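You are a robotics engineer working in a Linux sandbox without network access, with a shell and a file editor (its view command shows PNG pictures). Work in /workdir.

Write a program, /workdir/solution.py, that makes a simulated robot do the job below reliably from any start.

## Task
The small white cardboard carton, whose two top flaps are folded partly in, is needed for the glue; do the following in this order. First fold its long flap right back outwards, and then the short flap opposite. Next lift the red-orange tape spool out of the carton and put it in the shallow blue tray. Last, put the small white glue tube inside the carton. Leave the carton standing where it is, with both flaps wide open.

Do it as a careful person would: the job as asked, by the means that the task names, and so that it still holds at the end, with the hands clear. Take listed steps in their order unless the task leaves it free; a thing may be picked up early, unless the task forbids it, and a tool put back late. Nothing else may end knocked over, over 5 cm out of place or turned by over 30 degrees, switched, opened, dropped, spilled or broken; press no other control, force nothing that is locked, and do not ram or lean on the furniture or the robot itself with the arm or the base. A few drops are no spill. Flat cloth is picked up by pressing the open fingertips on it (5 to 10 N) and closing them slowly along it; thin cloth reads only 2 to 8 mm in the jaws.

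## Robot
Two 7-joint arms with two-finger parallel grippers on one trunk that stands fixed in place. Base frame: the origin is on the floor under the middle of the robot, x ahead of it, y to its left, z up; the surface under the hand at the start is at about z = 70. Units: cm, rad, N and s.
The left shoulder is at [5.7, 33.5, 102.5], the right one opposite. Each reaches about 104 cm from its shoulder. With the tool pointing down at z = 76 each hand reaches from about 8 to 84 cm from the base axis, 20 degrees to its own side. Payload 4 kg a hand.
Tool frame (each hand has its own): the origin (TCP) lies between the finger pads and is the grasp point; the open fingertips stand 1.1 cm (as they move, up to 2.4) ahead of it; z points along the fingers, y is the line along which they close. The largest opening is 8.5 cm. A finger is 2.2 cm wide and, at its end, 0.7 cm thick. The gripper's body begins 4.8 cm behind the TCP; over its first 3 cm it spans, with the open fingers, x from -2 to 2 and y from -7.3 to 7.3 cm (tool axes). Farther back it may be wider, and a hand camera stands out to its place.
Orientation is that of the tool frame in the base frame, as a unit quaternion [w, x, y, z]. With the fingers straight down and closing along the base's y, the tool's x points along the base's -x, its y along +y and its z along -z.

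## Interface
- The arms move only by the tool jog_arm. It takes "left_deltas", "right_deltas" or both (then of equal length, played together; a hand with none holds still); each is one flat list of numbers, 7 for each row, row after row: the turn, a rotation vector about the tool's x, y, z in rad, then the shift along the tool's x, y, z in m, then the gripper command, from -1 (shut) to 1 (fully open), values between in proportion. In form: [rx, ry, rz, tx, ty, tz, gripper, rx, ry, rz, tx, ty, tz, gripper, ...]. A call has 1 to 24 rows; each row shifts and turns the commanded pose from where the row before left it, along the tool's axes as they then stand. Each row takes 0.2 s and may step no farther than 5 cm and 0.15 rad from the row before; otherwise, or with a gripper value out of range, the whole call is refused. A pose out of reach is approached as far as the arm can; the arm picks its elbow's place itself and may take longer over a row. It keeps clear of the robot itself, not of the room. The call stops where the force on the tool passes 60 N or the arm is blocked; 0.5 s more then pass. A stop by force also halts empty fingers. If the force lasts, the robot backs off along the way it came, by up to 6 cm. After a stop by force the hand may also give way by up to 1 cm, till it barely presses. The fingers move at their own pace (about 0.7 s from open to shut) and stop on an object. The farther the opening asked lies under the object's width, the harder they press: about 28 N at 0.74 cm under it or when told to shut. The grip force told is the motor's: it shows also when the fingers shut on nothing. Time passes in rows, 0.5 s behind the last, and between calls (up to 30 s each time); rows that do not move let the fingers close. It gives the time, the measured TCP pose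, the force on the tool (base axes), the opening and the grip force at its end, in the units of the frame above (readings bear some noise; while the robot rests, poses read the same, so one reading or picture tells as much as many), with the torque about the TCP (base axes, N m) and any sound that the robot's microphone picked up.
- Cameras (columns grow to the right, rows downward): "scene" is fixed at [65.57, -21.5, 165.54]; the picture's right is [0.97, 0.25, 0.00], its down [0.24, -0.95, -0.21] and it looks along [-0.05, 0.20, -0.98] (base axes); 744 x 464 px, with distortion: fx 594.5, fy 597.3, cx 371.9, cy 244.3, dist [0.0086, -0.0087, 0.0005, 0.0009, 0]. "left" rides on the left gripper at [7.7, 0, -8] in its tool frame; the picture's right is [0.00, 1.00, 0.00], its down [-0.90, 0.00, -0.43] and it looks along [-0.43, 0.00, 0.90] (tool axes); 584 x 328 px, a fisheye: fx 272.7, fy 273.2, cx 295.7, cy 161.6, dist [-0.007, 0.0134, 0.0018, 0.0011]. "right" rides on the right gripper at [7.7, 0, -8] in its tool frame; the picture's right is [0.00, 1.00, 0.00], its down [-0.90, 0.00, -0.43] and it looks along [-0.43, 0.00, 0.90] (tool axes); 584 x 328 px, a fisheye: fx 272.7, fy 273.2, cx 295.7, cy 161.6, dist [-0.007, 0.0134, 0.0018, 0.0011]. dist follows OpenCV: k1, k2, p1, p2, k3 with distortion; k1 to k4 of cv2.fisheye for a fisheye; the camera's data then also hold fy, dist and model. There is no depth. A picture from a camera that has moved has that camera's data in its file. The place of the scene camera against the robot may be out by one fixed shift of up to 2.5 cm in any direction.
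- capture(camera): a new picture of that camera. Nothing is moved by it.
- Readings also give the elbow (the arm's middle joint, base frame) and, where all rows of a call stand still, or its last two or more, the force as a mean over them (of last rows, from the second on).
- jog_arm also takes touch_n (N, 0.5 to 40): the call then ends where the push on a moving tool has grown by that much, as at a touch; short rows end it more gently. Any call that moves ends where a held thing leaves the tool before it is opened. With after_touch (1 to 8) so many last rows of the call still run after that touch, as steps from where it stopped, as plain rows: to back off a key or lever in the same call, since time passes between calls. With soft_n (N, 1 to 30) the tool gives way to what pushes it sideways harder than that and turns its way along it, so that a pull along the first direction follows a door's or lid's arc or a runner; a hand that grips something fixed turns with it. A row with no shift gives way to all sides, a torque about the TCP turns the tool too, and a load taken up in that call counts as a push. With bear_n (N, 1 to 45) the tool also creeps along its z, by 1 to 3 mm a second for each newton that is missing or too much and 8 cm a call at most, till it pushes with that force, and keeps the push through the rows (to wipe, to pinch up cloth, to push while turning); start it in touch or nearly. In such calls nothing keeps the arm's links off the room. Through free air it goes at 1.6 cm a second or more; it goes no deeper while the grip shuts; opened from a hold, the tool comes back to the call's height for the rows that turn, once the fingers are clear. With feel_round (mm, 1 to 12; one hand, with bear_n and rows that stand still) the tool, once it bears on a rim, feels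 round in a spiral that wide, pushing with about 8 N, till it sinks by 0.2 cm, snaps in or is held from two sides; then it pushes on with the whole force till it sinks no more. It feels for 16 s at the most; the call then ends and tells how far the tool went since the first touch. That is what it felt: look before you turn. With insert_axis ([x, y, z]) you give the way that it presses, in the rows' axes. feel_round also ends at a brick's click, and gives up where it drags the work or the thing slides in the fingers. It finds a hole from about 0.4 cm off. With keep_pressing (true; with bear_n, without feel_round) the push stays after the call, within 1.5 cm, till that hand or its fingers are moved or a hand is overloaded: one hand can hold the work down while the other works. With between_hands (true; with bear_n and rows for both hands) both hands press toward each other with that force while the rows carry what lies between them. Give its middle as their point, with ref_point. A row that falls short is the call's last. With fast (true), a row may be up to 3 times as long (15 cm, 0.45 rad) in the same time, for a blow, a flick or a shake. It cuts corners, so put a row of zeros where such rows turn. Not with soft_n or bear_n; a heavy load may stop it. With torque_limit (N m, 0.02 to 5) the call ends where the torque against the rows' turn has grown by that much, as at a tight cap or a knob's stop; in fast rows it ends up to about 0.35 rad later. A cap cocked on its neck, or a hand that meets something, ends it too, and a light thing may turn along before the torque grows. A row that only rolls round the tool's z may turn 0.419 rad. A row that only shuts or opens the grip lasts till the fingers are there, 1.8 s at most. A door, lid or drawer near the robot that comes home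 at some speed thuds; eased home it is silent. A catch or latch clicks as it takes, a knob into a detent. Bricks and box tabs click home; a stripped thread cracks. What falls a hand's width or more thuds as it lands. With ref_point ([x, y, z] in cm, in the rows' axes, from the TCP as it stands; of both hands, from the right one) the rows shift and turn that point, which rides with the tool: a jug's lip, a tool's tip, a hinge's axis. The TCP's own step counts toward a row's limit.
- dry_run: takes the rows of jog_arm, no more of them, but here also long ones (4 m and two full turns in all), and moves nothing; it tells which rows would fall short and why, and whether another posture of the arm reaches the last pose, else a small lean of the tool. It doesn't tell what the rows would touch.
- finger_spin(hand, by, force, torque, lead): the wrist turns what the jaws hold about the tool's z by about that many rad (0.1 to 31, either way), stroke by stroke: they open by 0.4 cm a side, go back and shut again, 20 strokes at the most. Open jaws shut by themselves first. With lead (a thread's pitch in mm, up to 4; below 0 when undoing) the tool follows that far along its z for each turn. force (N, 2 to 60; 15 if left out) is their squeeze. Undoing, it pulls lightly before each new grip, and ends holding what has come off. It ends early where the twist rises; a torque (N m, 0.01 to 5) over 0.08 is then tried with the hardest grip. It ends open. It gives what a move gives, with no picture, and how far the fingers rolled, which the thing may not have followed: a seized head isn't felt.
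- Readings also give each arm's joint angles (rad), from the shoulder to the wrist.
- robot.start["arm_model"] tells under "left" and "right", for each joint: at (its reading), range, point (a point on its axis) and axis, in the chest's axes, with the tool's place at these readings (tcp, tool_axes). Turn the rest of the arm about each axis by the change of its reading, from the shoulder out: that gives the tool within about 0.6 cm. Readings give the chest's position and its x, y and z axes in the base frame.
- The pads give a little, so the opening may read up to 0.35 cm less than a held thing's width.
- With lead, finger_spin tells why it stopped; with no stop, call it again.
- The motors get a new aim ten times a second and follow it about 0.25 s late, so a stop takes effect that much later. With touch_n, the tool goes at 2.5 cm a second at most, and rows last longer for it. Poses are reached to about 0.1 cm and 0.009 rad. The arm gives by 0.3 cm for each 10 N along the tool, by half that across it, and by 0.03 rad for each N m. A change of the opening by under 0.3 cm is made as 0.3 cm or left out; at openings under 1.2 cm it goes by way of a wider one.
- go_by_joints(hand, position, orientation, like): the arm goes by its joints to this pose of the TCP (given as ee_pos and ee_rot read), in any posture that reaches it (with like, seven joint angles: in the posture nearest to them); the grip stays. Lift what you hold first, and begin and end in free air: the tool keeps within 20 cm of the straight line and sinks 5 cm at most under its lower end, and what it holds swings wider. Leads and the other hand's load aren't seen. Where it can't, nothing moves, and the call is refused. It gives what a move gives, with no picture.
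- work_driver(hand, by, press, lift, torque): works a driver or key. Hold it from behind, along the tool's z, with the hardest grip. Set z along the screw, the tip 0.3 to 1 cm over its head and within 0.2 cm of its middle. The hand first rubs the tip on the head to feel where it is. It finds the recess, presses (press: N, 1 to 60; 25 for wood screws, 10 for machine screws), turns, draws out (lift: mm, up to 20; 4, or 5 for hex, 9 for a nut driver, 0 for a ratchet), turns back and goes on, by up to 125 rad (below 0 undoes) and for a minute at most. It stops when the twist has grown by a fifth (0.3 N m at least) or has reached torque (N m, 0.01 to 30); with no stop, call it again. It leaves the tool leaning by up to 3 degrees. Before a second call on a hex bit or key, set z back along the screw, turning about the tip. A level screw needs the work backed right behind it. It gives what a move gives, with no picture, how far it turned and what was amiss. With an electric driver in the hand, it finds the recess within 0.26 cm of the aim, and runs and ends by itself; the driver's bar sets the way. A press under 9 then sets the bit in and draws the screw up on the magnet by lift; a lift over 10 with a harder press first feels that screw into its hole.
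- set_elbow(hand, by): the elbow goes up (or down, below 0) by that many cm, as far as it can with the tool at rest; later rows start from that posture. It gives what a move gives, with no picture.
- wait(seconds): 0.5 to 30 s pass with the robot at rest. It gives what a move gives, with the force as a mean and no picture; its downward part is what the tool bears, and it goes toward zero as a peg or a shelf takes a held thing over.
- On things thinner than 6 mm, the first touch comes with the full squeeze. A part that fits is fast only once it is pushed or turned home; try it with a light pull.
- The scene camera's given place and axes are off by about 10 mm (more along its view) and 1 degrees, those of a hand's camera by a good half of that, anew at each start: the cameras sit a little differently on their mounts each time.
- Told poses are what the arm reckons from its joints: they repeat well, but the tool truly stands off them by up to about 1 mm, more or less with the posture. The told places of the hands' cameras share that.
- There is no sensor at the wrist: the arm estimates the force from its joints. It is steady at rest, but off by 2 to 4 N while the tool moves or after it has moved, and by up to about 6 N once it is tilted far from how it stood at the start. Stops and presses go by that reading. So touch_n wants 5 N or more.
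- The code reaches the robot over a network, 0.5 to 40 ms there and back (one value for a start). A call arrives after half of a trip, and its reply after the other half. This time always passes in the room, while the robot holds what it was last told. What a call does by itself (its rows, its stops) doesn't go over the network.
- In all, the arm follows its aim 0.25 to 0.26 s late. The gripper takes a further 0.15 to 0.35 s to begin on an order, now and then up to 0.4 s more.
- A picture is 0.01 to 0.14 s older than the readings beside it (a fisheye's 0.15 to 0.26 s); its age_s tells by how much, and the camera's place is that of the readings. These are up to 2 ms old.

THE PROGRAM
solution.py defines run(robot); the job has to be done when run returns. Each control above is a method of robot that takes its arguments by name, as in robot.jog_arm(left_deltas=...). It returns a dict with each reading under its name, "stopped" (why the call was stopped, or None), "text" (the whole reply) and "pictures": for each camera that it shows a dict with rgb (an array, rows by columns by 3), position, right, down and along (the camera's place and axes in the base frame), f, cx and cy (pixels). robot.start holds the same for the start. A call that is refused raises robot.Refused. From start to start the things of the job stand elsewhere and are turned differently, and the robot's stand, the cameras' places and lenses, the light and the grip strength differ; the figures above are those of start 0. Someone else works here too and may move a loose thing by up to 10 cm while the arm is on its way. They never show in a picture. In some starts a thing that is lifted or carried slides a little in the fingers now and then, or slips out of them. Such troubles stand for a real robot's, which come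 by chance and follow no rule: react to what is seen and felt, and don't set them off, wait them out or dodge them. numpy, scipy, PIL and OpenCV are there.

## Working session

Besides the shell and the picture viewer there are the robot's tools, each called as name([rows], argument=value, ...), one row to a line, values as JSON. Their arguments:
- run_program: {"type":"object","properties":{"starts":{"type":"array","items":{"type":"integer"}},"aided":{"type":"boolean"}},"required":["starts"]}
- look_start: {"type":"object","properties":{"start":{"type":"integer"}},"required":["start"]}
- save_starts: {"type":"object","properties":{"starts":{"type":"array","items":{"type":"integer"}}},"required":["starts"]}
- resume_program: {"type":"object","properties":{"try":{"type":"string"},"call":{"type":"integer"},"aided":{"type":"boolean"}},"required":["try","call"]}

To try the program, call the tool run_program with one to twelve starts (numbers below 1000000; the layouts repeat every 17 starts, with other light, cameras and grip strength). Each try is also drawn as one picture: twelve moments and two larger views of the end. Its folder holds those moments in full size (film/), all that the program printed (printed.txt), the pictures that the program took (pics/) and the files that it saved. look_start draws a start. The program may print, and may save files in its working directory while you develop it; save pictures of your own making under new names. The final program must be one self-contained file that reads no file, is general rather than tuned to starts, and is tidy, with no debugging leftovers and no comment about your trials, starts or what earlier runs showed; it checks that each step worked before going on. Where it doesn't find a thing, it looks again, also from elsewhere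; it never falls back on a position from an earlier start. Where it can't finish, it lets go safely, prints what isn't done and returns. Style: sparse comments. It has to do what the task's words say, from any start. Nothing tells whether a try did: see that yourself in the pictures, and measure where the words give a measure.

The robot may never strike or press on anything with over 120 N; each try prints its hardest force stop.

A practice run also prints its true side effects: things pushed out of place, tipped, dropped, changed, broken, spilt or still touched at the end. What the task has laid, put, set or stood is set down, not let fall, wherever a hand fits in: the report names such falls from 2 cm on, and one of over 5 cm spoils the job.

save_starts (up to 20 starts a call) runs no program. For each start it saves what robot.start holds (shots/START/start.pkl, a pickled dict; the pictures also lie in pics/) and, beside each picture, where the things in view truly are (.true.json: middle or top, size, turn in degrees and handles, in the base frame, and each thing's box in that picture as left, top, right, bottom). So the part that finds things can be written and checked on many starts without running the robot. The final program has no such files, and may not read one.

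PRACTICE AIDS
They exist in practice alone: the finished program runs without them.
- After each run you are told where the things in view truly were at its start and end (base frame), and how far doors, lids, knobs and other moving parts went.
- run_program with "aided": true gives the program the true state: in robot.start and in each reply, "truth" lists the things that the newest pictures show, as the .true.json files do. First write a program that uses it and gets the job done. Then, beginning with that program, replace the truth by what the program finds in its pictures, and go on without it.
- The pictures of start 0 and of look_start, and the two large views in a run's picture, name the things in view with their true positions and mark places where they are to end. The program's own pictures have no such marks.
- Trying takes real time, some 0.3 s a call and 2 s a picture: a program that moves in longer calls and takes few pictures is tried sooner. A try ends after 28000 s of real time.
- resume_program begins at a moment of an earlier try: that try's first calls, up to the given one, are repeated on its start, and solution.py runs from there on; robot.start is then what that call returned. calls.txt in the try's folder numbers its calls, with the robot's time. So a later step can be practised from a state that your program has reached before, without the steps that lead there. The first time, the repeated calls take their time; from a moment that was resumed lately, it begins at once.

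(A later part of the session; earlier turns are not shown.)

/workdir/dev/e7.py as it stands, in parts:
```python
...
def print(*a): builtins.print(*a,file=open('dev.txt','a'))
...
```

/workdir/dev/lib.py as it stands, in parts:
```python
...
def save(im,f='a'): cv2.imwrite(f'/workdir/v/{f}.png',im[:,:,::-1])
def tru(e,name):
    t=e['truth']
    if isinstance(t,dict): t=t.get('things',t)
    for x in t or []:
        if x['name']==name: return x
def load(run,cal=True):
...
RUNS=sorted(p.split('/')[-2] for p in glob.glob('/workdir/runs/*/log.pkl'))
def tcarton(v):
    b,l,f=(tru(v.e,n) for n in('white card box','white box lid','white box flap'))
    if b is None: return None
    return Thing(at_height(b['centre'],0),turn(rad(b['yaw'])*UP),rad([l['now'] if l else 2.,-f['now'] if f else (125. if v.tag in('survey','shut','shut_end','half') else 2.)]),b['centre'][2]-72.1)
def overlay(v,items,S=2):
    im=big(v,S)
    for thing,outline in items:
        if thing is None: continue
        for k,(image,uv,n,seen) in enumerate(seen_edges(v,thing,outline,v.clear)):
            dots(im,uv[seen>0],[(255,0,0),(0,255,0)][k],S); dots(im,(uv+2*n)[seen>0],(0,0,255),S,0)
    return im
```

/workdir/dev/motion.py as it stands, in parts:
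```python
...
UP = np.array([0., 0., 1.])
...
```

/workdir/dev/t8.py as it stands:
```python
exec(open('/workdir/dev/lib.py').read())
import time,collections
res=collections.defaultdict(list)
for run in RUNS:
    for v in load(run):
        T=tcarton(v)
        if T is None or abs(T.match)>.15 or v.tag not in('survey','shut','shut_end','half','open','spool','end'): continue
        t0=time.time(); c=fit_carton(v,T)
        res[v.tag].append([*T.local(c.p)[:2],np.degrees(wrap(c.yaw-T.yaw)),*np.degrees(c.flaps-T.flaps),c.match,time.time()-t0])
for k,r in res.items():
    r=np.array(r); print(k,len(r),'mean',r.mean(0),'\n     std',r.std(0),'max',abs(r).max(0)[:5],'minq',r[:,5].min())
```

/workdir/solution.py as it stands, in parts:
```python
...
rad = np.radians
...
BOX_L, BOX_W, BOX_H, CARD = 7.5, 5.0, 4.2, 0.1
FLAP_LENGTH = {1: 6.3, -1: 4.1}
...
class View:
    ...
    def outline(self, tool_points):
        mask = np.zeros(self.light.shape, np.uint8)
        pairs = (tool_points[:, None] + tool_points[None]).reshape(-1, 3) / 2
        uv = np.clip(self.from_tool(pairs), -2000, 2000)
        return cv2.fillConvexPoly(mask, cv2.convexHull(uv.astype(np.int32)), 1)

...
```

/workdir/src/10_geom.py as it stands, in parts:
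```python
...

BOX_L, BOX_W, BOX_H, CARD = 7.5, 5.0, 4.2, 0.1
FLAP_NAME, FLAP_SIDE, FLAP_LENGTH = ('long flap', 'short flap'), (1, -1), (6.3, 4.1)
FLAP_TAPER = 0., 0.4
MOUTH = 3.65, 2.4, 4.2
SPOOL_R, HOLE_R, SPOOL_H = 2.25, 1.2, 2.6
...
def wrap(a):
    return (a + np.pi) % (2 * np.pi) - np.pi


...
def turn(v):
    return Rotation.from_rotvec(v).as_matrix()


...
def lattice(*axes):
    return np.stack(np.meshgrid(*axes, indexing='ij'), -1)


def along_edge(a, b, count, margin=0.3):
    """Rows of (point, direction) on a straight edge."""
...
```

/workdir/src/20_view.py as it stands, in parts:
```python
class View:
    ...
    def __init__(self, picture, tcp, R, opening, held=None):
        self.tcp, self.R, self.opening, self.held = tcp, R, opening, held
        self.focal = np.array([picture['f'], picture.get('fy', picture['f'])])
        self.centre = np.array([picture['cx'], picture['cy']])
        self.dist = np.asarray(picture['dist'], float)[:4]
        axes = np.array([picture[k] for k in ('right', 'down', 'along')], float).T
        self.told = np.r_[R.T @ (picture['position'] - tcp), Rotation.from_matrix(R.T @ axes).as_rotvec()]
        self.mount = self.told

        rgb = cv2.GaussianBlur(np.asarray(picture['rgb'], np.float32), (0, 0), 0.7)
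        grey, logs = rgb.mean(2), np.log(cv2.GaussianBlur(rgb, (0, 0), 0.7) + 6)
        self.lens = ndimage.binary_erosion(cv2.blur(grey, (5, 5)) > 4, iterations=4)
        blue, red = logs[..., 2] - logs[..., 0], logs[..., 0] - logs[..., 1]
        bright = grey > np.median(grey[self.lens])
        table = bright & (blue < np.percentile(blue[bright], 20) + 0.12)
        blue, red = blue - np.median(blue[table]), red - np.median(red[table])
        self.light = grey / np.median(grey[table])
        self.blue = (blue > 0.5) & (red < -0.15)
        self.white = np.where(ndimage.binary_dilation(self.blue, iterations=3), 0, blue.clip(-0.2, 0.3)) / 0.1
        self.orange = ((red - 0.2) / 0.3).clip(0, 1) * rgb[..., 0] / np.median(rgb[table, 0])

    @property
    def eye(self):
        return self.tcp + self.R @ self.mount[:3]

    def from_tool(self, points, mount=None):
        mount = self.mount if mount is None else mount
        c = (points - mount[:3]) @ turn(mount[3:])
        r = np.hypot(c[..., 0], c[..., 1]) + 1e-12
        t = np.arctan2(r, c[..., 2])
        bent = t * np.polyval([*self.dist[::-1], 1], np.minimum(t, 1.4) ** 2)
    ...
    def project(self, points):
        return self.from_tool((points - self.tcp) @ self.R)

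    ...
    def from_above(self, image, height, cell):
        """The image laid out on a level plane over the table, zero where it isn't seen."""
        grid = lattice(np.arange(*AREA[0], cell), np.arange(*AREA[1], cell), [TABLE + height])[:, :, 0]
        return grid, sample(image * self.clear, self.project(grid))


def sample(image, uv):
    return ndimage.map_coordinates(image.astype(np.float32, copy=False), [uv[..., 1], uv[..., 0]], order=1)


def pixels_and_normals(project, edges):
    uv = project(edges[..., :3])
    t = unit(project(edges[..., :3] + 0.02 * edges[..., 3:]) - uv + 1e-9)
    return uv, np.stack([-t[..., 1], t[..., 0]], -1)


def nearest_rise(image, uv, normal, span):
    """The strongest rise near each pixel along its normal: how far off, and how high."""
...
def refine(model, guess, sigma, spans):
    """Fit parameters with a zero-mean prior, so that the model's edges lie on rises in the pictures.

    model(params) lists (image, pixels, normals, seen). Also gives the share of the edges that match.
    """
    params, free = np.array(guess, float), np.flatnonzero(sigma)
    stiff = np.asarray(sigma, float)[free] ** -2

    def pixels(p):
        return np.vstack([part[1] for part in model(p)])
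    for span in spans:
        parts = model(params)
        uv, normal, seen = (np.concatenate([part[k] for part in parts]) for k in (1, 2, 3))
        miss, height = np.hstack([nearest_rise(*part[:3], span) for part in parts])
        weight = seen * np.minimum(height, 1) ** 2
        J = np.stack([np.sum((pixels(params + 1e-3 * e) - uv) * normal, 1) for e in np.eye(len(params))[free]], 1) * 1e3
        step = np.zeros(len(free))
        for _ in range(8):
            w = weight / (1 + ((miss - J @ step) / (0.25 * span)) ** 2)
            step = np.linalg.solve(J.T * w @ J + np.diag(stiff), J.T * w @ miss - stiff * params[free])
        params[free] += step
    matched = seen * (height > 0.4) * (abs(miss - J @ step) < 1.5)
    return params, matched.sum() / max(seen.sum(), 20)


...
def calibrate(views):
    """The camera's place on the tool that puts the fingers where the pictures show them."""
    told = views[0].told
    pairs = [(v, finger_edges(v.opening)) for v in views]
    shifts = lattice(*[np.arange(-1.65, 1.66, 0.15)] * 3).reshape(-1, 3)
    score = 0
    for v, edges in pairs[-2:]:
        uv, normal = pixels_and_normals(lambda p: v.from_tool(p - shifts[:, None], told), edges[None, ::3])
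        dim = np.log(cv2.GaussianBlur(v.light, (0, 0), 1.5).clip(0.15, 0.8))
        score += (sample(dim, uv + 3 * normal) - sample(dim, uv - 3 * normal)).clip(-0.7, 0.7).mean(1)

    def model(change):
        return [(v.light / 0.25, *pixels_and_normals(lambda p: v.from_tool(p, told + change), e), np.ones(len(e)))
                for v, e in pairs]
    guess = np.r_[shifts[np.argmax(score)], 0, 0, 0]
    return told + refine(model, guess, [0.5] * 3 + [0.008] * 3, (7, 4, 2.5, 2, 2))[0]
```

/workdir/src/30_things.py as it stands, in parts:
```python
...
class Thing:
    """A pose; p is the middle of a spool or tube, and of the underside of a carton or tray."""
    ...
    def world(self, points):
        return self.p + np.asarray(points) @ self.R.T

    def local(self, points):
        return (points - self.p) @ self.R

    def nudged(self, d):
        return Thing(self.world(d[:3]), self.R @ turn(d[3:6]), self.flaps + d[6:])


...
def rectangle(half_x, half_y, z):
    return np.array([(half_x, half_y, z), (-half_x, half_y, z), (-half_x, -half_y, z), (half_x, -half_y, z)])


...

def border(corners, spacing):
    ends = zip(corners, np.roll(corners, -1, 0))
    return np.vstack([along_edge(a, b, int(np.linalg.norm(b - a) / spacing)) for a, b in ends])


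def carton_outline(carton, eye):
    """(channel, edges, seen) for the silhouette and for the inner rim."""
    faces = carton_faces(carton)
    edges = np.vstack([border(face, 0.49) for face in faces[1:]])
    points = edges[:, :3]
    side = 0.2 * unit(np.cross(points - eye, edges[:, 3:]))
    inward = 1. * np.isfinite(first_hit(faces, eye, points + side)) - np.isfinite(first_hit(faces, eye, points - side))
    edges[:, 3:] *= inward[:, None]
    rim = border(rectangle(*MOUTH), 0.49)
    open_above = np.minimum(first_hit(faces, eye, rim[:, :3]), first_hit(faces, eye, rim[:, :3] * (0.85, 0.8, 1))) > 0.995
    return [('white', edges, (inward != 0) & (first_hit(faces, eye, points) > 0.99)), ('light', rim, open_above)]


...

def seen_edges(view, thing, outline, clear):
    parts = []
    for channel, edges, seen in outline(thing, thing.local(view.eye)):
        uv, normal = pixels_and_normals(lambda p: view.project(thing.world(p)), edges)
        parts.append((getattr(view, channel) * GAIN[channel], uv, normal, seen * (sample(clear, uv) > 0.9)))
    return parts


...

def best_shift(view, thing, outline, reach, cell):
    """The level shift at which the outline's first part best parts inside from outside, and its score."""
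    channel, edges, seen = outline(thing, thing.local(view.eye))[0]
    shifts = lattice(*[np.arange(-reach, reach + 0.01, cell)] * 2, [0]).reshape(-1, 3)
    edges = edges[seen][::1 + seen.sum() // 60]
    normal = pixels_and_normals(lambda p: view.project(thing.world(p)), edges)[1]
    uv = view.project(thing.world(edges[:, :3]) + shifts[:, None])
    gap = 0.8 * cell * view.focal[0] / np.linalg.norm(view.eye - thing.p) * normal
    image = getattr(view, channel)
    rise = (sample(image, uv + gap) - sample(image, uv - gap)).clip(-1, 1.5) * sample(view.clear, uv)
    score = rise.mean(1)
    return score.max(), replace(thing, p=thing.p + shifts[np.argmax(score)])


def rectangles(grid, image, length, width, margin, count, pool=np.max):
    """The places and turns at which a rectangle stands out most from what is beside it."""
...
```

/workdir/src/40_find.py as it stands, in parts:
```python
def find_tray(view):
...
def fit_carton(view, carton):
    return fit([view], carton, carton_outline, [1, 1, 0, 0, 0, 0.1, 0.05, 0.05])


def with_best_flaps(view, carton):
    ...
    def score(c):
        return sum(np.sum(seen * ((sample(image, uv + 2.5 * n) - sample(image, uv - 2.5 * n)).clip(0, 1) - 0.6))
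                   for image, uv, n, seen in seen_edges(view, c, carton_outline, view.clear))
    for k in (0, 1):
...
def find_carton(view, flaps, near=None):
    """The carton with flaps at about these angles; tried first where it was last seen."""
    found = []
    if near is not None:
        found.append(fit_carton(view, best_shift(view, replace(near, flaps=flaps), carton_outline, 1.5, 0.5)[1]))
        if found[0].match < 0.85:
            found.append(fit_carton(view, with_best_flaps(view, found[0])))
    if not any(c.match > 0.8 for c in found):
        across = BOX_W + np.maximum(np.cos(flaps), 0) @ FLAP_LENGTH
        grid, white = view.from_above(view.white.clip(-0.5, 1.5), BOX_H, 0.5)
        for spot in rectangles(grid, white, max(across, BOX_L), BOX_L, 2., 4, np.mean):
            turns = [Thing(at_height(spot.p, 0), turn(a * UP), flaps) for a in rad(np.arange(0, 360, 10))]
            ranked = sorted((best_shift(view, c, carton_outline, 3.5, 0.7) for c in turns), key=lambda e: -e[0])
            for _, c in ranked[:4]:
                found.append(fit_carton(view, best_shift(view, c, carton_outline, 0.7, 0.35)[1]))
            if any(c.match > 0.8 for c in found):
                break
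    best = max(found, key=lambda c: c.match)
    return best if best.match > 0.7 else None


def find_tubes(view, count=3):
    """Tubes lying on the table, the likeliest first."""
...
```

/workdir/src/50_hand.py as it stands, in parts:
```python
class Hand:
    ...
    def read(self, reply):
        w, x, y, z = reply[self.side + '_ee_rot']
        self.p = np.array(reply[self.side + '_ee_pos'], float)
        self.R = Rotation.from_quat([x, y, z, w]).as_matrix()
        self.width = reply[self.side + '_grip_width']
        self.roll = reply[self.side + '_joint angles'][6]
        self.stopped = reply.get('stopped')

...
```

```bash
cd /workdir; python3 - <<'E'
s=open('src/20_view.py').read()
a=s.index("        rgb = cv2.GaussianBlur(np.asarray"); b=s.index("    @property\n    def eye")
s=s[:a]+'''        rgb = cv2.GaussianBlur(np.asarray(picture['rgb'], np.float32), (0, 0), 0.7) + 2
        grey, coolness = rgb.mean(2), rgb[..., 2] / rgb[..., 0]
        self.lens = ndimage.binary_erosion(cv2.blur(grey, (5, 5)) > 6, iterations=4)
        bright = grey > np.median(grey[self.lens])
        table = bright & (coolness < 1.13 * np.percentile(coolness[bright], 20))
        r, g, b = np.moveaxis(rgb / np.median(rgb[table], 0), -1, 0)
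        self.light = (r + g + b) / 3
        self.blue = (b > 1.65 * r) & (g > 1.15 * r)
        white = cv2.GaussianBlur(b - r, (0, 0), 0.7).clip(-0.2, 0.5) / 0.1
        self.white = np.where(ndimage.binary_dilation(self.blue, iterations=3), 0, white)
        self.orange = np.maximum(r - 1.25 * g, 0)

'''+s[b:]
open('src/20_view.py','w').write(s)
E
time python3 dev/t10.py
```

```text
[7.629 5.096 4.142 6.254 4.031 0.027 0.431 3.629 2.391 4.115] 0.8475133276409089 0.6097560975609756
[7.643 5.101 4.148 6.244 4.018 0.035 0.435 3.621 2.388 4.119] 0.9186380641164404 0.7
[7.645 5.101 4.149 6.243 4.016 0.036 0.436 3.62  2.388 4.121] 0.922186691838666 0.6951219512195121
[7.646 5.101 4.15  6.242 4.015 0.036 0.436 3.62  2.388 4.121] 0.9221988935891356 0.6829268292682927
real	0m13.805s
user	0m13.816s
sys	0m0.188s
```

```bash
cd /workdir; python3 - <<'E'
g=open('src/10_geom.py').read()
g=g.replace("BOX_L, BOX_W, BOX_H, CARD = 7.5, 5.0, 4.2, 0.1","BOX_L, BOX_W, BOX_H = 7.64, 5.1, 4.15").replace("(6.3, 4.1)","(6.25, 4.02)").replace("FLAP_TAPER = 0., 0.4\nMOUTH = 3.65, 2.4, 4.2","FLAP_TAPER = 0.03, 0.43\nMOUTH = 3.62, 2.39, 4.12")
open('src/10_geom.py','w').write(g)
s=open('src/30_things.py').read()
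s=s.replace('''def border(corners, spacing):
    ends = zip(corners, np.roll(corners, -1, 0))
    return np.vstack([along_edge(a, b, int(np.linalg.norm(b - a) / spacing)) for a, b in ends])''','''def border(corners):
    return np.vstack([along_edge(a, b, 12) for a, b in zip(corners, np.roll(corners, -1, 0))])''').replace("border(face, 0.49)","border(face)").replace("border(rectangle(*MOUTH), 0.49)","border(rectangle(*MOUTH))")
open('src/30_things.py','w').write(s)
E
rm runs/*/mounts.pkl; time python3 dev/t8.py
```

```text
survey 20 mean [ 0.176  0.036 -0.683 -0.139 -0.661  0.9    0.056] 
     std [0.114 0.182 1.459 2.54  0.783 0.081 0.002] max [0.325 0.597 3.263 5.968 2.26 ] minq 0.7244897959183674
shut_end 10 mean [ 0.047 -0.01  -0.106  0.226 -0.052  0.955  0.054] 
     std [0.058 0.062 0.304 0.631 1.145 0.05  0.001] max [0.156 0.11  0.839 1.073 2.407] minq 0.8717948717948718
shut 10 mean [ 0.046 -0.046 -0.121 -0.247 -0.352  0.768  0.054] 
     std [0.045 0.081 0.278 1.004 0.813 0.086 0.001] max [0.129 0.231 0.855 2.77  2.67 ] minq 0.6632653061224489
half 10 mean [ 0.034 -0.027  0.074 -0.368 -0.449  0.954  0.054] 
     std [0.045 0.061 0.134 0.956 0.932 0.068 0.001] max [0.106 0.109 0.37  2.432 2.307] minq 0.7636363636363637
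open 10 mean [ 0.021 -0.014  0.014 -0.572 -1.276  0.941  0.055] 
     std [0.048 0.07  0.08  0.944 2.028 0.038 0.001] max [0.11  0.119 0.175 2.517 6.436] minq 0.8555555555555555
spool 10 mean [ 0.022 -0.04   0.019 -0.183 -0.711  0.961  0.055] 
     std [0.036 0.046 0.07  1.232 1.819 0.022 0.001] max [0.079 0.111 0.133 2.334 5.062] minq 0.9144736842105263
end 12 mean [ 0.033 -0.029 -0.108 -0.238 -0.655  0.954  0.054] 
     std [0.042 0.045 0.138 0.684 1.082 0.035 0.001] max [0.102 0.088 0.26  1.528 2.654] minq 0.9025974025974026
real	0m32.529s
user	0m31.612s
sys	0m1.116s
```

```bash
cd /workdir; cat > dev/t12.py <<'E'
exec(open('/workdir/dev/lib.py').read())
import time,collections,sys
what=sys.argv[1]
res=collections.defaultdict(list)
for run in RUNS:
    for v in load(run):
        t0=time.time()
        if what=='carton':
            T=tcarton(v)
            if v.tag not in('survey','shut','shut_end','half','spool_held','carton_held','tube_far'): continue
            if 'held' in v.tag and v.opening>3: v.held=lattice([-2.4,2.4],[-2.3,2.3],[0,3.8]).reshape(-1,3)
            elif 'held' in v.tag: v.held=lattice([-3.5,3.5],[-.8,.8],[1.2,2.6]).reshape(-1,3)
            fl=rad([125,125] if v.tag in('survey','shut','shut_end') else [3,125] if v.tag=='half' else [3,3])
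            c=find_carton(v,fl)
            if c is None or T is None: print(run,v.k,v.tag,'found',c and (c.p,c.match),'truth',T and T.p); continue
            r=[*T.local(c.p)[:2],np.degrees(wrap(c.yaw-T.yaw)),c.match,time.time()-t0]
            if np.abs(r[:2]).max()>.7 or abs(r[2])>5: print(run,v.k,v.tag,np.array(r))
        if what=='tray':
            if v.tag not in('survey','tray_held','tray','shut'): continue
            if 'held' in v.tag: v.held=lattice([-2.4,2.4],[-2.3,2.3],[0,3.8]).reshape(-1,3)
            t=tru(v.e,'blue board tray'); c=find_tray(v)
            if c is None or t is None:
                if c or t: print(run,v.k,v.tag,'found',c and (c.p,c.match),'truth',t and (t['centre'],t['box']))
                continue
            r=[*(c.p[:2]-t['centre'][:2]),np.degrees(wrap(2*(c.yaw-rad(t['yaw'])))/2),c.match,time.time()-t0]
            if np.abs(r[:2]).max()>1.5 or abs(r[2])>10: print(run,v.k,v.tag,np.array(r))
        if what=='tube':
            if v.tag not in('survey','tube_far','tube10','tube6','tube_at'): continue
            t=tru(v.e,'white glue tube'); cs=find_tubes(v)
            false=max([c.match for c in cs if t is None or np.linalg.norm(c.p-t['centre'])>3]+[0])
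            c=cs[0]
            if t is None: res['false'].append([false]); continue
            T=Thing(np.array(t['centre']),turn(rad(t['yaw'])*UP))
            r=[*T.local(c.p)[:2],np.degrees(wrap(c.yaw-T.yaw)),c.match,false,time.time()-t0]
            if np.abs(r[:2]).max()>.4 or abs(r[2])>6: print(run,v.k,v.side,v.tag,np.array(r),t['box']); continue
        res[v.tag].append(r)
for k,r in res.items():
    r=np.array(r); print(k,len(r),'mean',r.mean(0),'std',r.std(0),'\n      max',r.max(0),'min',r.min(0))
E
(python3 dev/t12.py carton > v/c.txt 2>&1 &  python3 dev/t12.py tray > v/t.txt 2>&1;  python3 dev/t12.py tube >v/u.txt 2>&1; wait); cat v/c.txt v/t.txt v/u.txt
```

```text
010_start1 0 survey [-40.336   5.39  -68.608   0.816   0.888]
010_start1 7 spool_held [-28.889  -4.209   7.594   0.831   1.188]
010_start1 8 spool_held found None truth [78.1  5.1 70. ]
010_start7 3 shut [ -28.214    1.725 -164.35     0.746    1.42 ]
010_start7 4 half [-28.345   1.802  15.429   0.744   1.427]
010_start7 7 spool_held found None truth [73.1  4.9 70. ]
010_start7 8 spool_held found None truth [73.1  4.9 70. ]
011_start0 0 survey [-35.341  15.544 -68.314   0.816   1.422]
011_start0 3 shut [ -27.754    6.269 -170.975    0.735    1.461]
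011_start0 7 spool_held found None truth [72.9 -5.1 70. ]
011_start0 8 spool_held found None truth [72.9 -5.1 70. ]
011_start10 4 half [   0.003    6.313 -179.844    0.707    1.426]
011_start10 7 spool_held found None truth [73.1 -0.1 70. ]
011_start10 8 spool_held found None truth [73.1 -0.1 70. ]
011_start12 4 half found None truth [73. -5. 70.]
011_start12 7 spool_held found None truth [73. -5. 70.]
011_start12 8 spool_held [-28.207   7.625 -80.889   0.782   1.433]
011_start15 4 half found None truth [73. -5. 70.]
011_start15 7 spool_held found None truth [72.9 -5.  70. ]
011_start15 8 spool_held found None truth [72.9 -5.  70. ]
011_start15 12 tube_far found None truth [72.9 -5.  70. ]
011_start2 4 half [  -0.013    6.2   -179.976    0.705    1.499]
011_start2 7 spool_held found None truth [73. -5. 70.]
011_start2 8 spool_held [-28.891   7.855 -80.561   0.722   1.522]
011_start3 7 spool_held found None truth [73.1  0.  70. ]
011_start3 8 spool_held found None truth [73.1  0.  70. ]
011_start30 0 survey [-40.127   5.495 -81.054   0.832   1.155]
011_start30 8 spool_held found None truth [78.1  5.2 70. ]
011_start5 4 half [-29.984   2.8   105.918   0.71    1.463]
011_start5 7 spool_held found None truth [73.   4.9 70. ]
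011_start5 8 spool_held found None truth [73.   4.9 70. ]
011_start5 12 tube_far found None truth [73.   4.9 70. ]
011_start5 17 carton_held found None truth [73.   4.9 70. ]
survey 20 mean [ -5.623   1.346 -11.328   0.913   0.682] std [13.883  3.64  25.898  0.071  0.283] 
      max [ 0.329 15.544  1.928  1.     1.422] min [-40.336  -0.174 -81.054   0.75    0.53 ]
shut_end 10 mean [ 0.047 -0.01  -0.107  0.955  0.643] std [0.058 0.062 0.305 0.05  0.144] 
      max [0.156 0.078 0.205 1.    0.879] min [-0.026 -0.11  -0.842  0.872  0.534]
shut 10 mean [ -5.556   0.698 -33.559   0.776   1.268] std [11.214  1.947 67.069  0.08   0.361] 
      max [0.129 6.269 1.098 0.944 1.496] min [ -28.214   -0.695 -170.975    0.719    0.547]
half 8 mean [ -7.273   2.115 -29.775   0.841   1.087] std [12.646  2.589 92.938  0.128  0.417] 
      max [  0.087   6.313 105.918   1.      1.499] min [ -29.984   -0.108 -179.976    0.705    0.556]
spool_held 4 mean [-21.491   2.817 -38.442   0.834   1.186] std [12.425  5.143 42.367  0.104  0.359] 
      max [0.024 7.855 7.594 1.    1.522] min [-28.891  -4.209 -80.889   0.722   0.601]
tube_far 8 mean [ 0.06  -0.06  -0.01   0.902  0.62 ] std [0.036 0.074 0.238 0.028 0.1  ] 
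      max [0.088 0.03  0.281 0.945 0.884] min [-0.025 -0.193 -0.509  0.86   0.567]
carton_held 26 mean [-0.006 -0.003 -0.067  0.918  0.648] std [0.058 0.084 0.339 0.069 0.208] 
      max [0.159 0.332 0.696 1.    1.522] min [-0.109 -0.142 -0.961  0.763  0.567]
010_start1 0 survey [ -2.1     3.2   -75.5     0.954   0.211]
Traceback (most recent call last):
  File "/workdir/dev/t12.py", line 23, in <module>
    if c or t: print(run,v.k,v.tag,'found',c and (c.p,c.match),'truth',t and (t['centre'],t['box']))
                                                                                          ~^^^^^^^
KeyError: 'box'
Traceback (most recent call last):
  File "/workdir/dev/t12.py", line 35, in <module>
    if np.abs(r[:2]).max()>.4 or abs(r[2])>6: print(run,v.k,v.side,v.tag,np.array(r),t['box']); continue
                                                                                     ~^^^^^^^
KeyError: 'box'
```

```bash
cd /workdir; cat > dev/t13.py <<'E'
exec(open('/workdir/dev/lib.py').read())
ims=[]
for run,k,fl in (('011_start12',4,[3,125]),('011_start5',17,[3,3]),('011_start0',3,[125,125]),('011_start0',0,[125,125])):
    v=load(run)[k]; flaps=rad(fl)
    across = BOX_W + np.maximum(np.cos(flaps), 0) @ FLAP_LENGTH
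    grid, white = v.from_above(v.white.clip(-0.5, 1.5), BOX_H, 0.5)
    print([(s.p[:2],round(s.match,2)) for s in rectangles(grid, white, max(across, BOX_L), BOX_L, 2., 4, np.mean)], tcarton(v).p, fit_carton(v,tcarton(v)).match)
    ims.append(np.hstack([v.rgb,np.dstack([np.clip(v.white*50+80,0,255).astype(np.uint8)]*3)]))
save(np.vstack(ims))
E
python3 dev/t13.py
```

```text
[(array([75.,  0.]), np.float32(1.08)), (array([47. ,  1.5]), np.float32(0.68)), (array([ 73. , -12.5]), np.float32(0.36)), (array([ 85.5, -16.5]), np.float32(0.25))] [73. -5. 70.] 1.0
[(array([38.5, 28. ]), np.float32(0.73)), (array([70.5, 62. ]), np.float32(0.47)), (array([68., 43.]), np.float32(0.28)), (array([47.5, 22. ]), np.float32(0.25))] [73.   4.9 70. ] 0.0
[(array([73.5, -5.5]), np.float32(1.34)), (array([47.,  1.]), np.float32(0.61)), (array([68. , -5.5]), np.float32(0.3)), (array([41.5,  2. ]), np.float32(0.26))] [73. -5. 70.] 0.7291666666666666
[(array([72.5, -6.5]), np.float32(1.25)), (array([72.5, 65.5]), np.float32(0.84)), (array([87.5, 60.5]), np.float32(0.8)), (array([38.5, 10.5]), np.float32(0.65))] [73. -5. 70.] 0.7837837837837838
```

View /workdir/v/a.png

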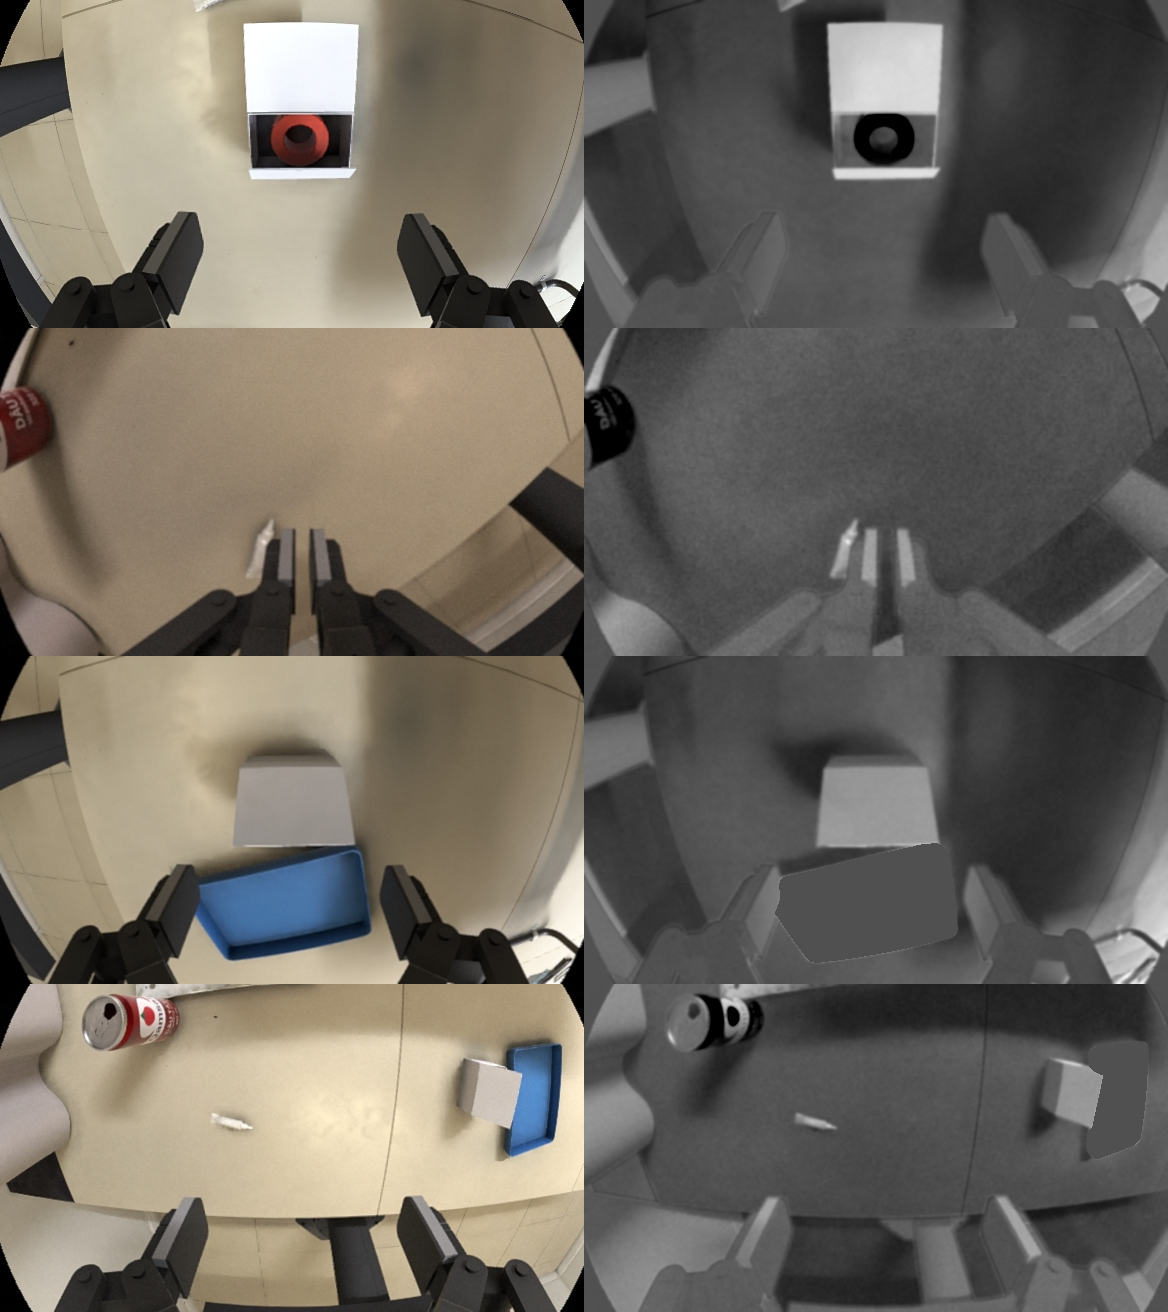

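```bash
cd /workdir; python3 - <<'E'
s=open('src/20_view.py').read()
s=s.replace('''        white = cv2.GaussianBlur(b - r, (0, 0), 0.7).clip(-0.2, 0.5) / 0.1
        self.white = np.where(ndimage.binary_dilation(self.blue, iterations=3), 0, white)
''','''        white = np.where(self.blue, 0, cv2.GaussianBlur(b - r, (0, 0), 0.7).clip(-0.2, 0.5) / 0.1)
        fringe = ndimage.binary_dilation(self.blue, iterations=4)
        self.white = np.where(fringe, ndimage.grey_opening(white, size=6), white)
''')
s=s.replace('''    model(params) lists (image, pixels, normals, seen). Also gives the share of the edges that match.
''','''    model(params) lists (image, pixels, normals, weights).
''')
s=s.replace('''    matched = seen * (height > 0.4) * (abs(miss - J @ step) < 1.5)
    return params, matched.sum() / max(seen.sum(), 20)
''','''    return params
''').replace("(7, 4, 2.5, 2, 2))[0]","(7, 4, 2.5, 2, 2))")
open('src/20_view.py','w').write(s)
s=open('src/30_things.py').read()
a=s.index('def seen_edges'); b=s.index('def best_shift')
s=s[:a]+'''def seen_edges(view, thing, outline):
    parts = []
    for channel, edges, visible in outline(thing, thing.local(view.eye)):
        uv, normal = pixels_and_normals(lambda p: view.project(thing.world(p)), edges)
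        parts.append((getattr(view, channel) * GAIN[channel], uv, normal, visible * (sample(view.clear, uv) > 0.9)))
    return parts


def agreement(view, thing, outline):
    """The share of the outline that the picture shows, where at least two thirds should be in sight."""
    matched = seen = 0
    for image, uv, normal, weight in seen_edges(view, thing, outline):
        miss, height = nearest_rise(image, uv, normal, 3)
        matched += np.sum(weight * (abs(miss) < 1.6) * np.clip(2 * height - 0.4, 0, 1))
        seen += weight.sum()
    visible = sum(part[2].sum() for part in outline(thing, thing.local(view.eye)))
    return matched / max(seen, 0.66 * visible, 1)


def fit(views, thing, outline, sigma, spans=(8, 5, 3, 2, 2)):
    """sigma: how far the thing may be off along and about its own axes, and at its two flaps."""
    def model(d):
        return [part for v in views for part in seen_edges(v, thing.nudged(d), outline)]
    thing = thing.nudged(refine(model, np.zeros(8), sigma, spans))
    return replace(thing, match=np.mean([agreement(v, thing, outline) for v in views]))


'''+s[b:]
open('src/30_things.py','w').write(s)
s=open('src/40_find.py').read()
s=s.replace("seen_edges(view, c, carton_outline, view.clear)","seen_edges(view, c, carton_outline)").replace("carton_outline, 3.5, 0.7)","carton_outline, 5.6, 0.7)")
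s=s.replace("view.white.clip(-0.5, 1.5), BOX_H","(view.white * (view.light > 0.5)).clip(-0.5, 2), BOX_H")
s=s.replace("for spot in rectangles(grid, white, max(across, BOX_L), BOX_L, 2., 4, np.mean):","for spot in rectangles(grid, white, max(0.8 * across, BOX_L), BOX_L, 2., 3, np.mean):")
s=s.replace("best.match > 0.7","best.match > 0.3")
open('src/40_find.py','w').write(s)
s=open('dev/lib.py').read()
s=s.replace("seen_edges(v,thing,outline,v.clear)","seen_edges(v,thing,outline)")
open('dev/lib.py','w').write(s)
s=open('dev/t12.py').read()
s=s.replace("t['box']","t.get('box')").replace("print(run,v.k,v.tag,np.array(r))\n        if what=='tray'","print(run,v.k,v.tag,np.array(r),fit_carton(v,T).match); continue\n        if what=='tray'").replace("'spool_held',","")
open('dev/t12.py','w').write(s)
E
(python3 dev/t12.py carton > v/c.txt 2>&1 &  python3 dev/t12.py tray > v/t.txt 2>&1;  python3 dev/t12.py tube >v/u.txt 2>&1; wait); cat v/c.txt v/t.txt v/u.txt
```

```text
010_start1 0 survey [   0.345   -2.206 -176.694    0.65     1.271] 0.7234978189273756
010_start7 19 carton_held [ -0.013   2.429 179.337   0.347   1.425] 0.8669165885660731
011_start0 12 tube_far [   0.509    0.247 -173.891    0.388    1.256] 0.4123513617184503
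011_start3 1 survey [   0.046   -0.121 -178.838    0.832    0.566] 0.8
011_start5 12 tube_far [  2.945   5.442 -84.215   0.343   1.261] 0.16835016835016833
011_start5 17 carton_held found None truth [73.   4.9 70. ]
survey 18 mean [ 0.197  0.017 -0.741  0.934  0.617] std [0.097 0.134 1.451 0.061 0.153] 
      max [0.329 0.219 1.928 1.    1.238] min [-0.015 -0.174 -2.883  0.737  0.544]
shut_end 10 mean [ 0.047 -0.01  -0.107  0.96   0.656] std [0.058 0.062 0.305 0.043 0.134] 
      max [0.156 0.078 0.207 1.    0.928] min [-0.026 -0.11  -0.842  0.891  0.549]
shut 10 mean [ 0.045 -0.094 -0.072  0.777  1.126] std [0.045 0.208 0.461 0.081 0.251] 
      max [0.129 0.063 1.098 0.951 1.337] min [-0.013 -0.695 -0.855  0.728  0.607]
half 10 mean [ 0.034 -0.027  0.075  0.957  0.683] std [0.045 0.061 0.138 0.064 0.208] 
      max [0.106 0.063 0.386 0.999 1.236] min [-0.032 -0.108 -0.085  0.775  0.554]
tube_far 8 mean [ 0.083 -0.089  0.098  0.837  0.758] std [0.058 0.067 0.102 0.129 0.287] 
      max [0.21  0.019 0.276 0.969 1.259] min [-0.019 -0.193 -0.04   0.594  0.546]
carton_held 25 mean [-0.003 -0.013  0.008  0.895  0.724] std [0.057 0.052 0.278 0.091 0.229] 
      max [0.159 0.103 0.655 1.    1.268] min [-0.115 -0.126 -0.642  0.71   0.554]
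010_start1 0 survey [ -2.1     3.2   -75.5     0.954   0.2  ]
010_start1 3 shut found None truth ([62.6, -37.2, 71.2], None)
011_start10 3 shut found None truth ([65.7, -31.3, 71.2], None)
011_start12 0 survey [ 0.8    5.3   71.     0.328  0.203]
011_start15 3 shut found None truth ([59.7, -35.9, 71.2], None)
011_start15 9 tray_held found None truth ([59.7, -36.1, 71.2], None)
011_start2 0 survey [-0.7    1.8   -0.5    0.681  0.19 ]
011_start30 3 shut found None truth ([77.5, -15.7, 71.2], None)
survey 20 mean [-0.05   0.625  0.4    0.937  0.197] std [ 0.563  1.343 23.269  0.157  0.005] 
      max [ 0.8    5.3   71.     1.     0.205] min [ -2.1    -0.3   -75.5     0.328   0.189]
tray_held 19 mean [-0.016 -0.142  0.237  0.529  0.197] std [0.239 0.187 2.035 0.062 0.005] 
      max [0.4   0.3   3.5   0.664 0.206] min [-0.4   -0.3   -3.5    0.412  0.189]
tray 10 mean [-0.15  -0.18   1.05   0.993  0.197] std [0.128 0.125 1.993 0.004 0.004] 
      max [0.1   0.1   4.    1.    0.201] min [-0.4   -0.3   -1.5    0.988  0.19 ]
shut 5 mean [-0.16   0.42   0.1    0.769  0.196] std [0.356 0.431 1.319 0.181 0.001] 
      max [0.3   1.    2.5   0.981 0.198] min [-0.7   -0.2   -1.5    0.563  0.195]
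010_start1 1 right survey [-0.158 -0.151 -6.078  0.963  0.389  0.746] None
010_start7 0 left survey [ 53.781  -1.505 111.234   0.65    0.65    0.688] None
010_start7 1 right survey [  -2.054   -0.393 -172.661    0.574    0.519    0.684] None
010_start7 12 left tube_far [-0.964  0.003  3.217  0.59   0.512  0.703] None
010_start7 13 left tube10 [   0.439    0.026 -169.255    0.599    0.324    0.724] None
010_start7 14 left tube6 [   0.439    0.032 -168.839    0.521    0.39     0.731] None
010_start7 15 left tube_at [   0.689    0.066 -168.157    0.375    0.37     0.726] None
011_start0 14 left tube6 [-7.318 18.557  1.651  0.479  0.479  0.71 ] None
011_start10 13 left tube10 [ -0.03    0.474 -10.85    0.541   0.513   0.753] None
011_start10 14 left tube6 [ -6.084 -28.243 -39.927   0.452   0.452   0.765] None
011_start15 1 right survey [-0.444 -0.274 -6.301  0.965  0.519  0.752] None
011_start15 15 left tube_at [15.003 33.348 53.649  0.701  0.701  0.761] None
011_start2 1 right survey [0.192 0.447 2.863 0.799 0.504 0.76 ] None
011_start2 12 left tube_far [  0.25    0.014 169.614   0.517   0.226   0.763] None
011_start3 1 right survey [-0.557 -0.204  5.266  0.944  0.544  0.764] None
011_start3 15 left tube_at [  -4.656   -0.129 -177.21     0.349    0.349    0.742] None
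011_start30 1 right survey [-0.292  0.481  0.391  0.933  0.389  0.745] None
011_start5 1 right survey [ 0.788  0.512 -6.646  0.823  0.519  0.734] None
survey 12 mean [-0.07   0.072 -0.341  0.953  0.588  0.753] std [0.173 0.151 1.138 0.102 0.077 0.02 ] 
      max [0.188 0.372 1.151 1.    0.675 0.792] min [-0.343 -0.185 -2.362  0.626  0.415  0.724]
tube_far 8 mean [-0.037  0.053 -0.174  0.981  0.34   0.747] std [0.116 0.081 0.595 0.037 0.242 0.02 ] 
      max [0.107 0.168 0.724 1.    0.783 0.778] min [-0.192 -0.071 -1.171  0.889  0.125  0.723]
tube10 8 mean [-0.017  0.069  0.626  0.869  0.411  0.748] std [0.143 0.07  2.015 0.143 0.129 0.021] 
      max [0.14  0.241 5.912 1.    0.694 0.772] min [-0.207  0.012 -0.509  0.537  0.243  0.705]
tube6 7 mean [ 0.004 -0.017 -1.     0.813  0.411  0.747] std [0.123 0.117 1.958 0.162 0.154 0.022] 
      max [0.12  0.067 0.411 0.963 0.712 0.78 ] min [-0.207 -0.3   -5.743  0.46   0.209  0.713]
tube_at 6 mean [ 0.026  0.022 -0.245  0.767  0.398  0.745] std [0.144 0.035 0.502 0.114 0.112 0.017] 
      max [0.264 0.071 0.349 0.92  0.586 0.771] min [-0.154 -0.021 -0.865  0.579  0.281  0.726]
```

```bash
cd /workdir; cat > dev/t14.py <<'E'
exec(open('/workdir/dev/lib.py').read())
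ims=[]
for run,k in (('010_start7',0),('010_start7',13),('011_start0',14),('011_start10',14),('011_start2',12),('011_start2',14),('011_start3',15),('011_start30',14)):
    v=load(run)[k]; t=tru(v.e,'white glue tube'); u,w=v.project(np.array(t['centre'])).astype(int); u=np.clip(u,70,510); w=np.clip(w,70,255)
    f=lambda im: cv2.resize(np.ascontiguousarray(im[w-70:w+70,u-70:u+70]),None,fx=2,fy=2)
    g=lambda a: np.dstack([np.clip(a,0,255).astype(np.uint8)]*3)
    ims.append(np.hstack([f(v.rgb),f(g(v.white*50+80)),f(g((v.white+v.light*4)*35-30))]))
save(np.hstack([np.vstack(ims[:4]),np.vstack(ims[4:])]))
E
python3 dev/t14.py
```

```text
(no output)
```

View /workdir/v/a.png

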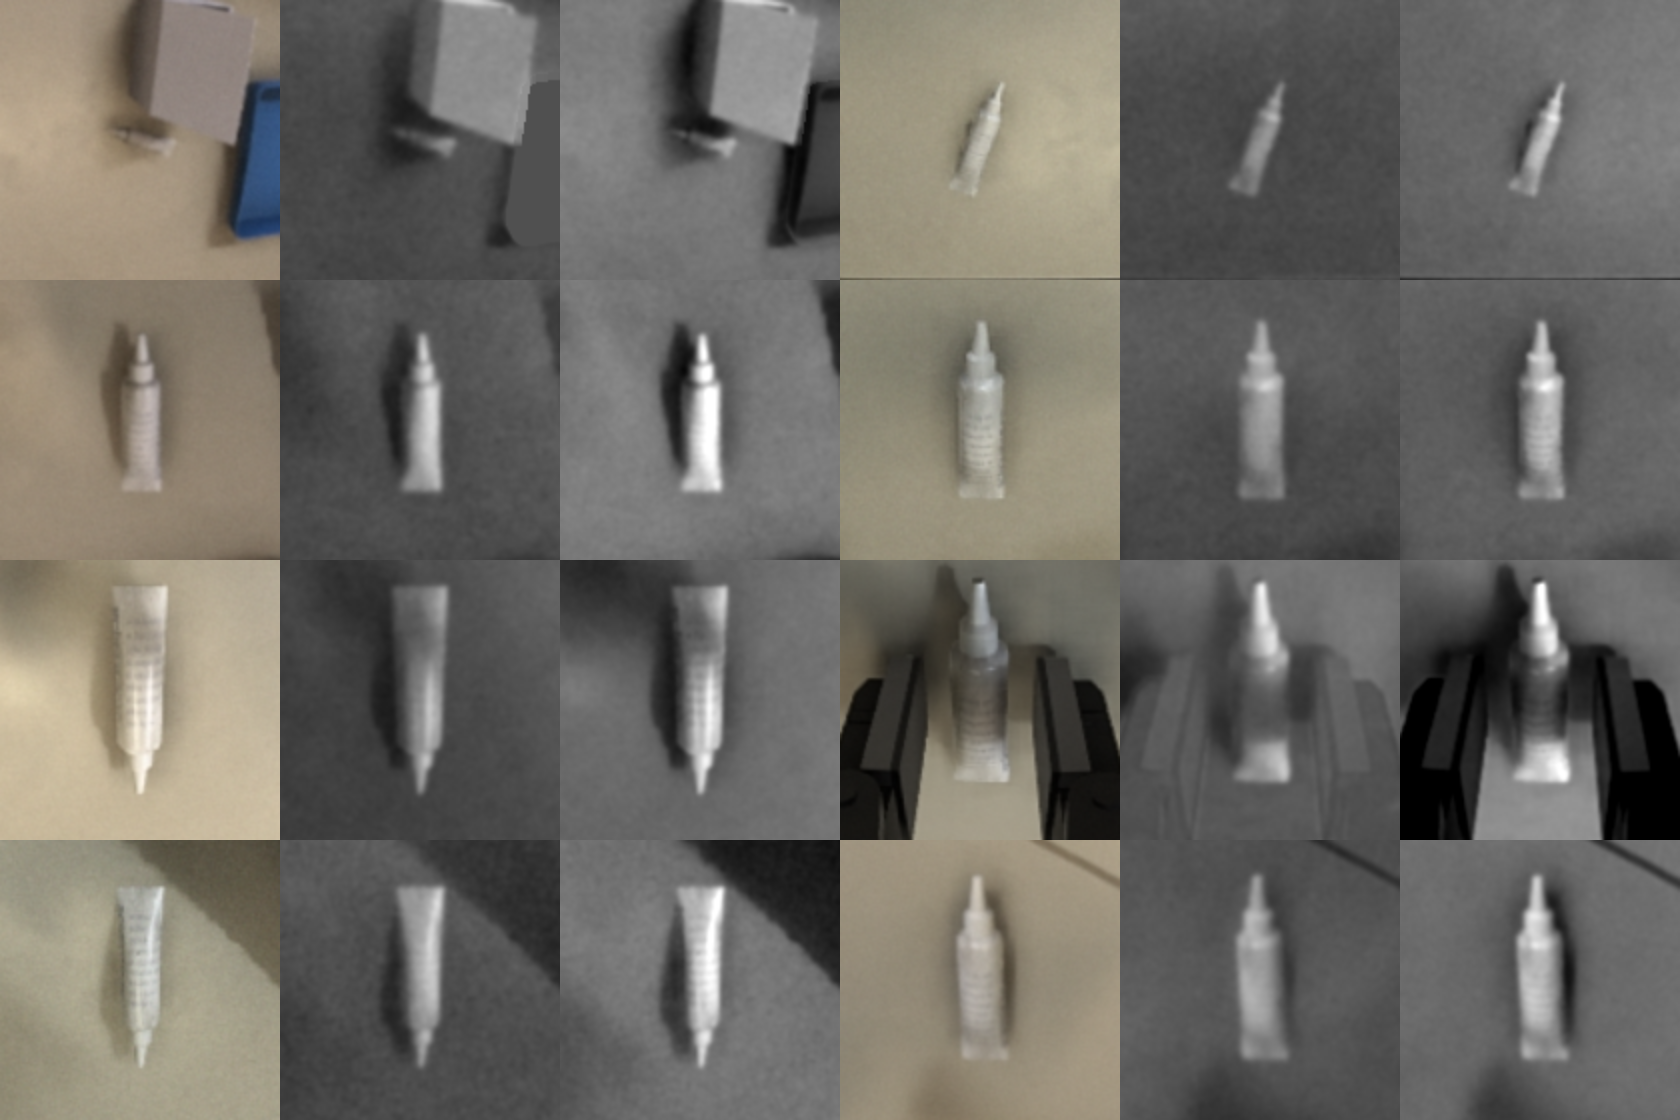

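```bash
cd /workdir; cat > dev/t15.py <<'E'
exec(open('/workdir/dev/lib.py').read())
for run in RUNS:
    vs=load(run); o=[]
    for name,tags in(('orange tape spool',('spool_held','tray_held')),('white glue tube',('tube_at','tube_held','carton_held'))):
        for v in vs:
            t=tru(v.e,name)
            if v.tag in tags and t: o.append(str(np.round((np.array(t['centre'])-v.tcp)@v.R,1)[[0,2]])+str(t['tilt']))
        o.append('|')
    print(run,' '.join(o))
E
python3 dev/t15.py
```

```text
010_start1 [-0.9  2. ]0 [-0.9  2. ]0 [-0.9  2.1]0 [-0.8  2.1]0 | [-0.1  2.1]5 [-0.   2.1]5 [-0.   2.1]4 [-0.  2.]4 [-0.   2.1]4 |
010_start7 [-0.4  2.1]0 [-0.5  2.1]0 [-0.4  2.1]0 [-0.5  2.1]0 | [-0.1  2.1]5 [-0.   2.1]4 [-0.   2.1]18 [-0.   2.1]18 [0.1 2.2]14 |
011_start0 [0. 2.]0 [-0.   1.9]0 [0.  2.6]0 [0.  2.6]0 | [-0.   2.1]5 [0. 2.]5 [0.  2.1]4 [0.  2.1]4 [0. 2.]4 |
011_start10 [-0.3  2.1]0 [-0.3  2. ]0 [-0.3  2.1]0 [-0.3  2.1]0 | [-0.   2.1]5 [-0.1  2.1]5 [-0.1  2. ]1 [-0.   2.1]2 [-0.1  2. ]4 |
011_start12 [0.1 2.1]0 [0. 2.]0 [-0.   2.1]1 [-0.  2.]1 | [-0.1  2.1]5 [-0.1  2.1]4 [-0.1  2.1]13 [-0.1  2.1]13 [-0.1  2.1]9 |
011_start15 [-0.1  2.1]0 [-0.2  2.1]0 [3.7 6.9]0 [9.1 6.7]0 | [-0.   2.2]5 [0.  2.1]5 [0.  2.1]4 [0.1 2.1]4 [0.  2.1]3 |
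011_start2 [-0.1  2. ]1 [-0.  2.]0 [-0.  2.]0 [-0.  2.]1 | |
011_start3 [-0.3  2.2]0 [-0.3  2.1]0 [-0.3  2.2]0 [-0.3  2.2]0 | [-0.1  2.1]5 [-0.2  2. ]5 [-0.1  2. ]9 [-0.  2.]9 [-0.   2.1]5 |
011_start30 [-1.   2.1]0 [-1.   2.1]0 [-1.   2.1]0 [-1.   2.2]0 | [0.  2.1]5 [0.1 2.4]4 [0.2 2.4]13 [0.1 2.4]12 [-0.   2.8]8 |
011_start5 [-0.6  2.2]1 [-0.5  2.1]1 [-0.6  2.5]5 [-0.7  2.4]5 | [0.  2.1]5 [0. 2.]5 [-4.   6.9]165 [-12.6   7.2]165 [-13.1   6.4]165 |
```

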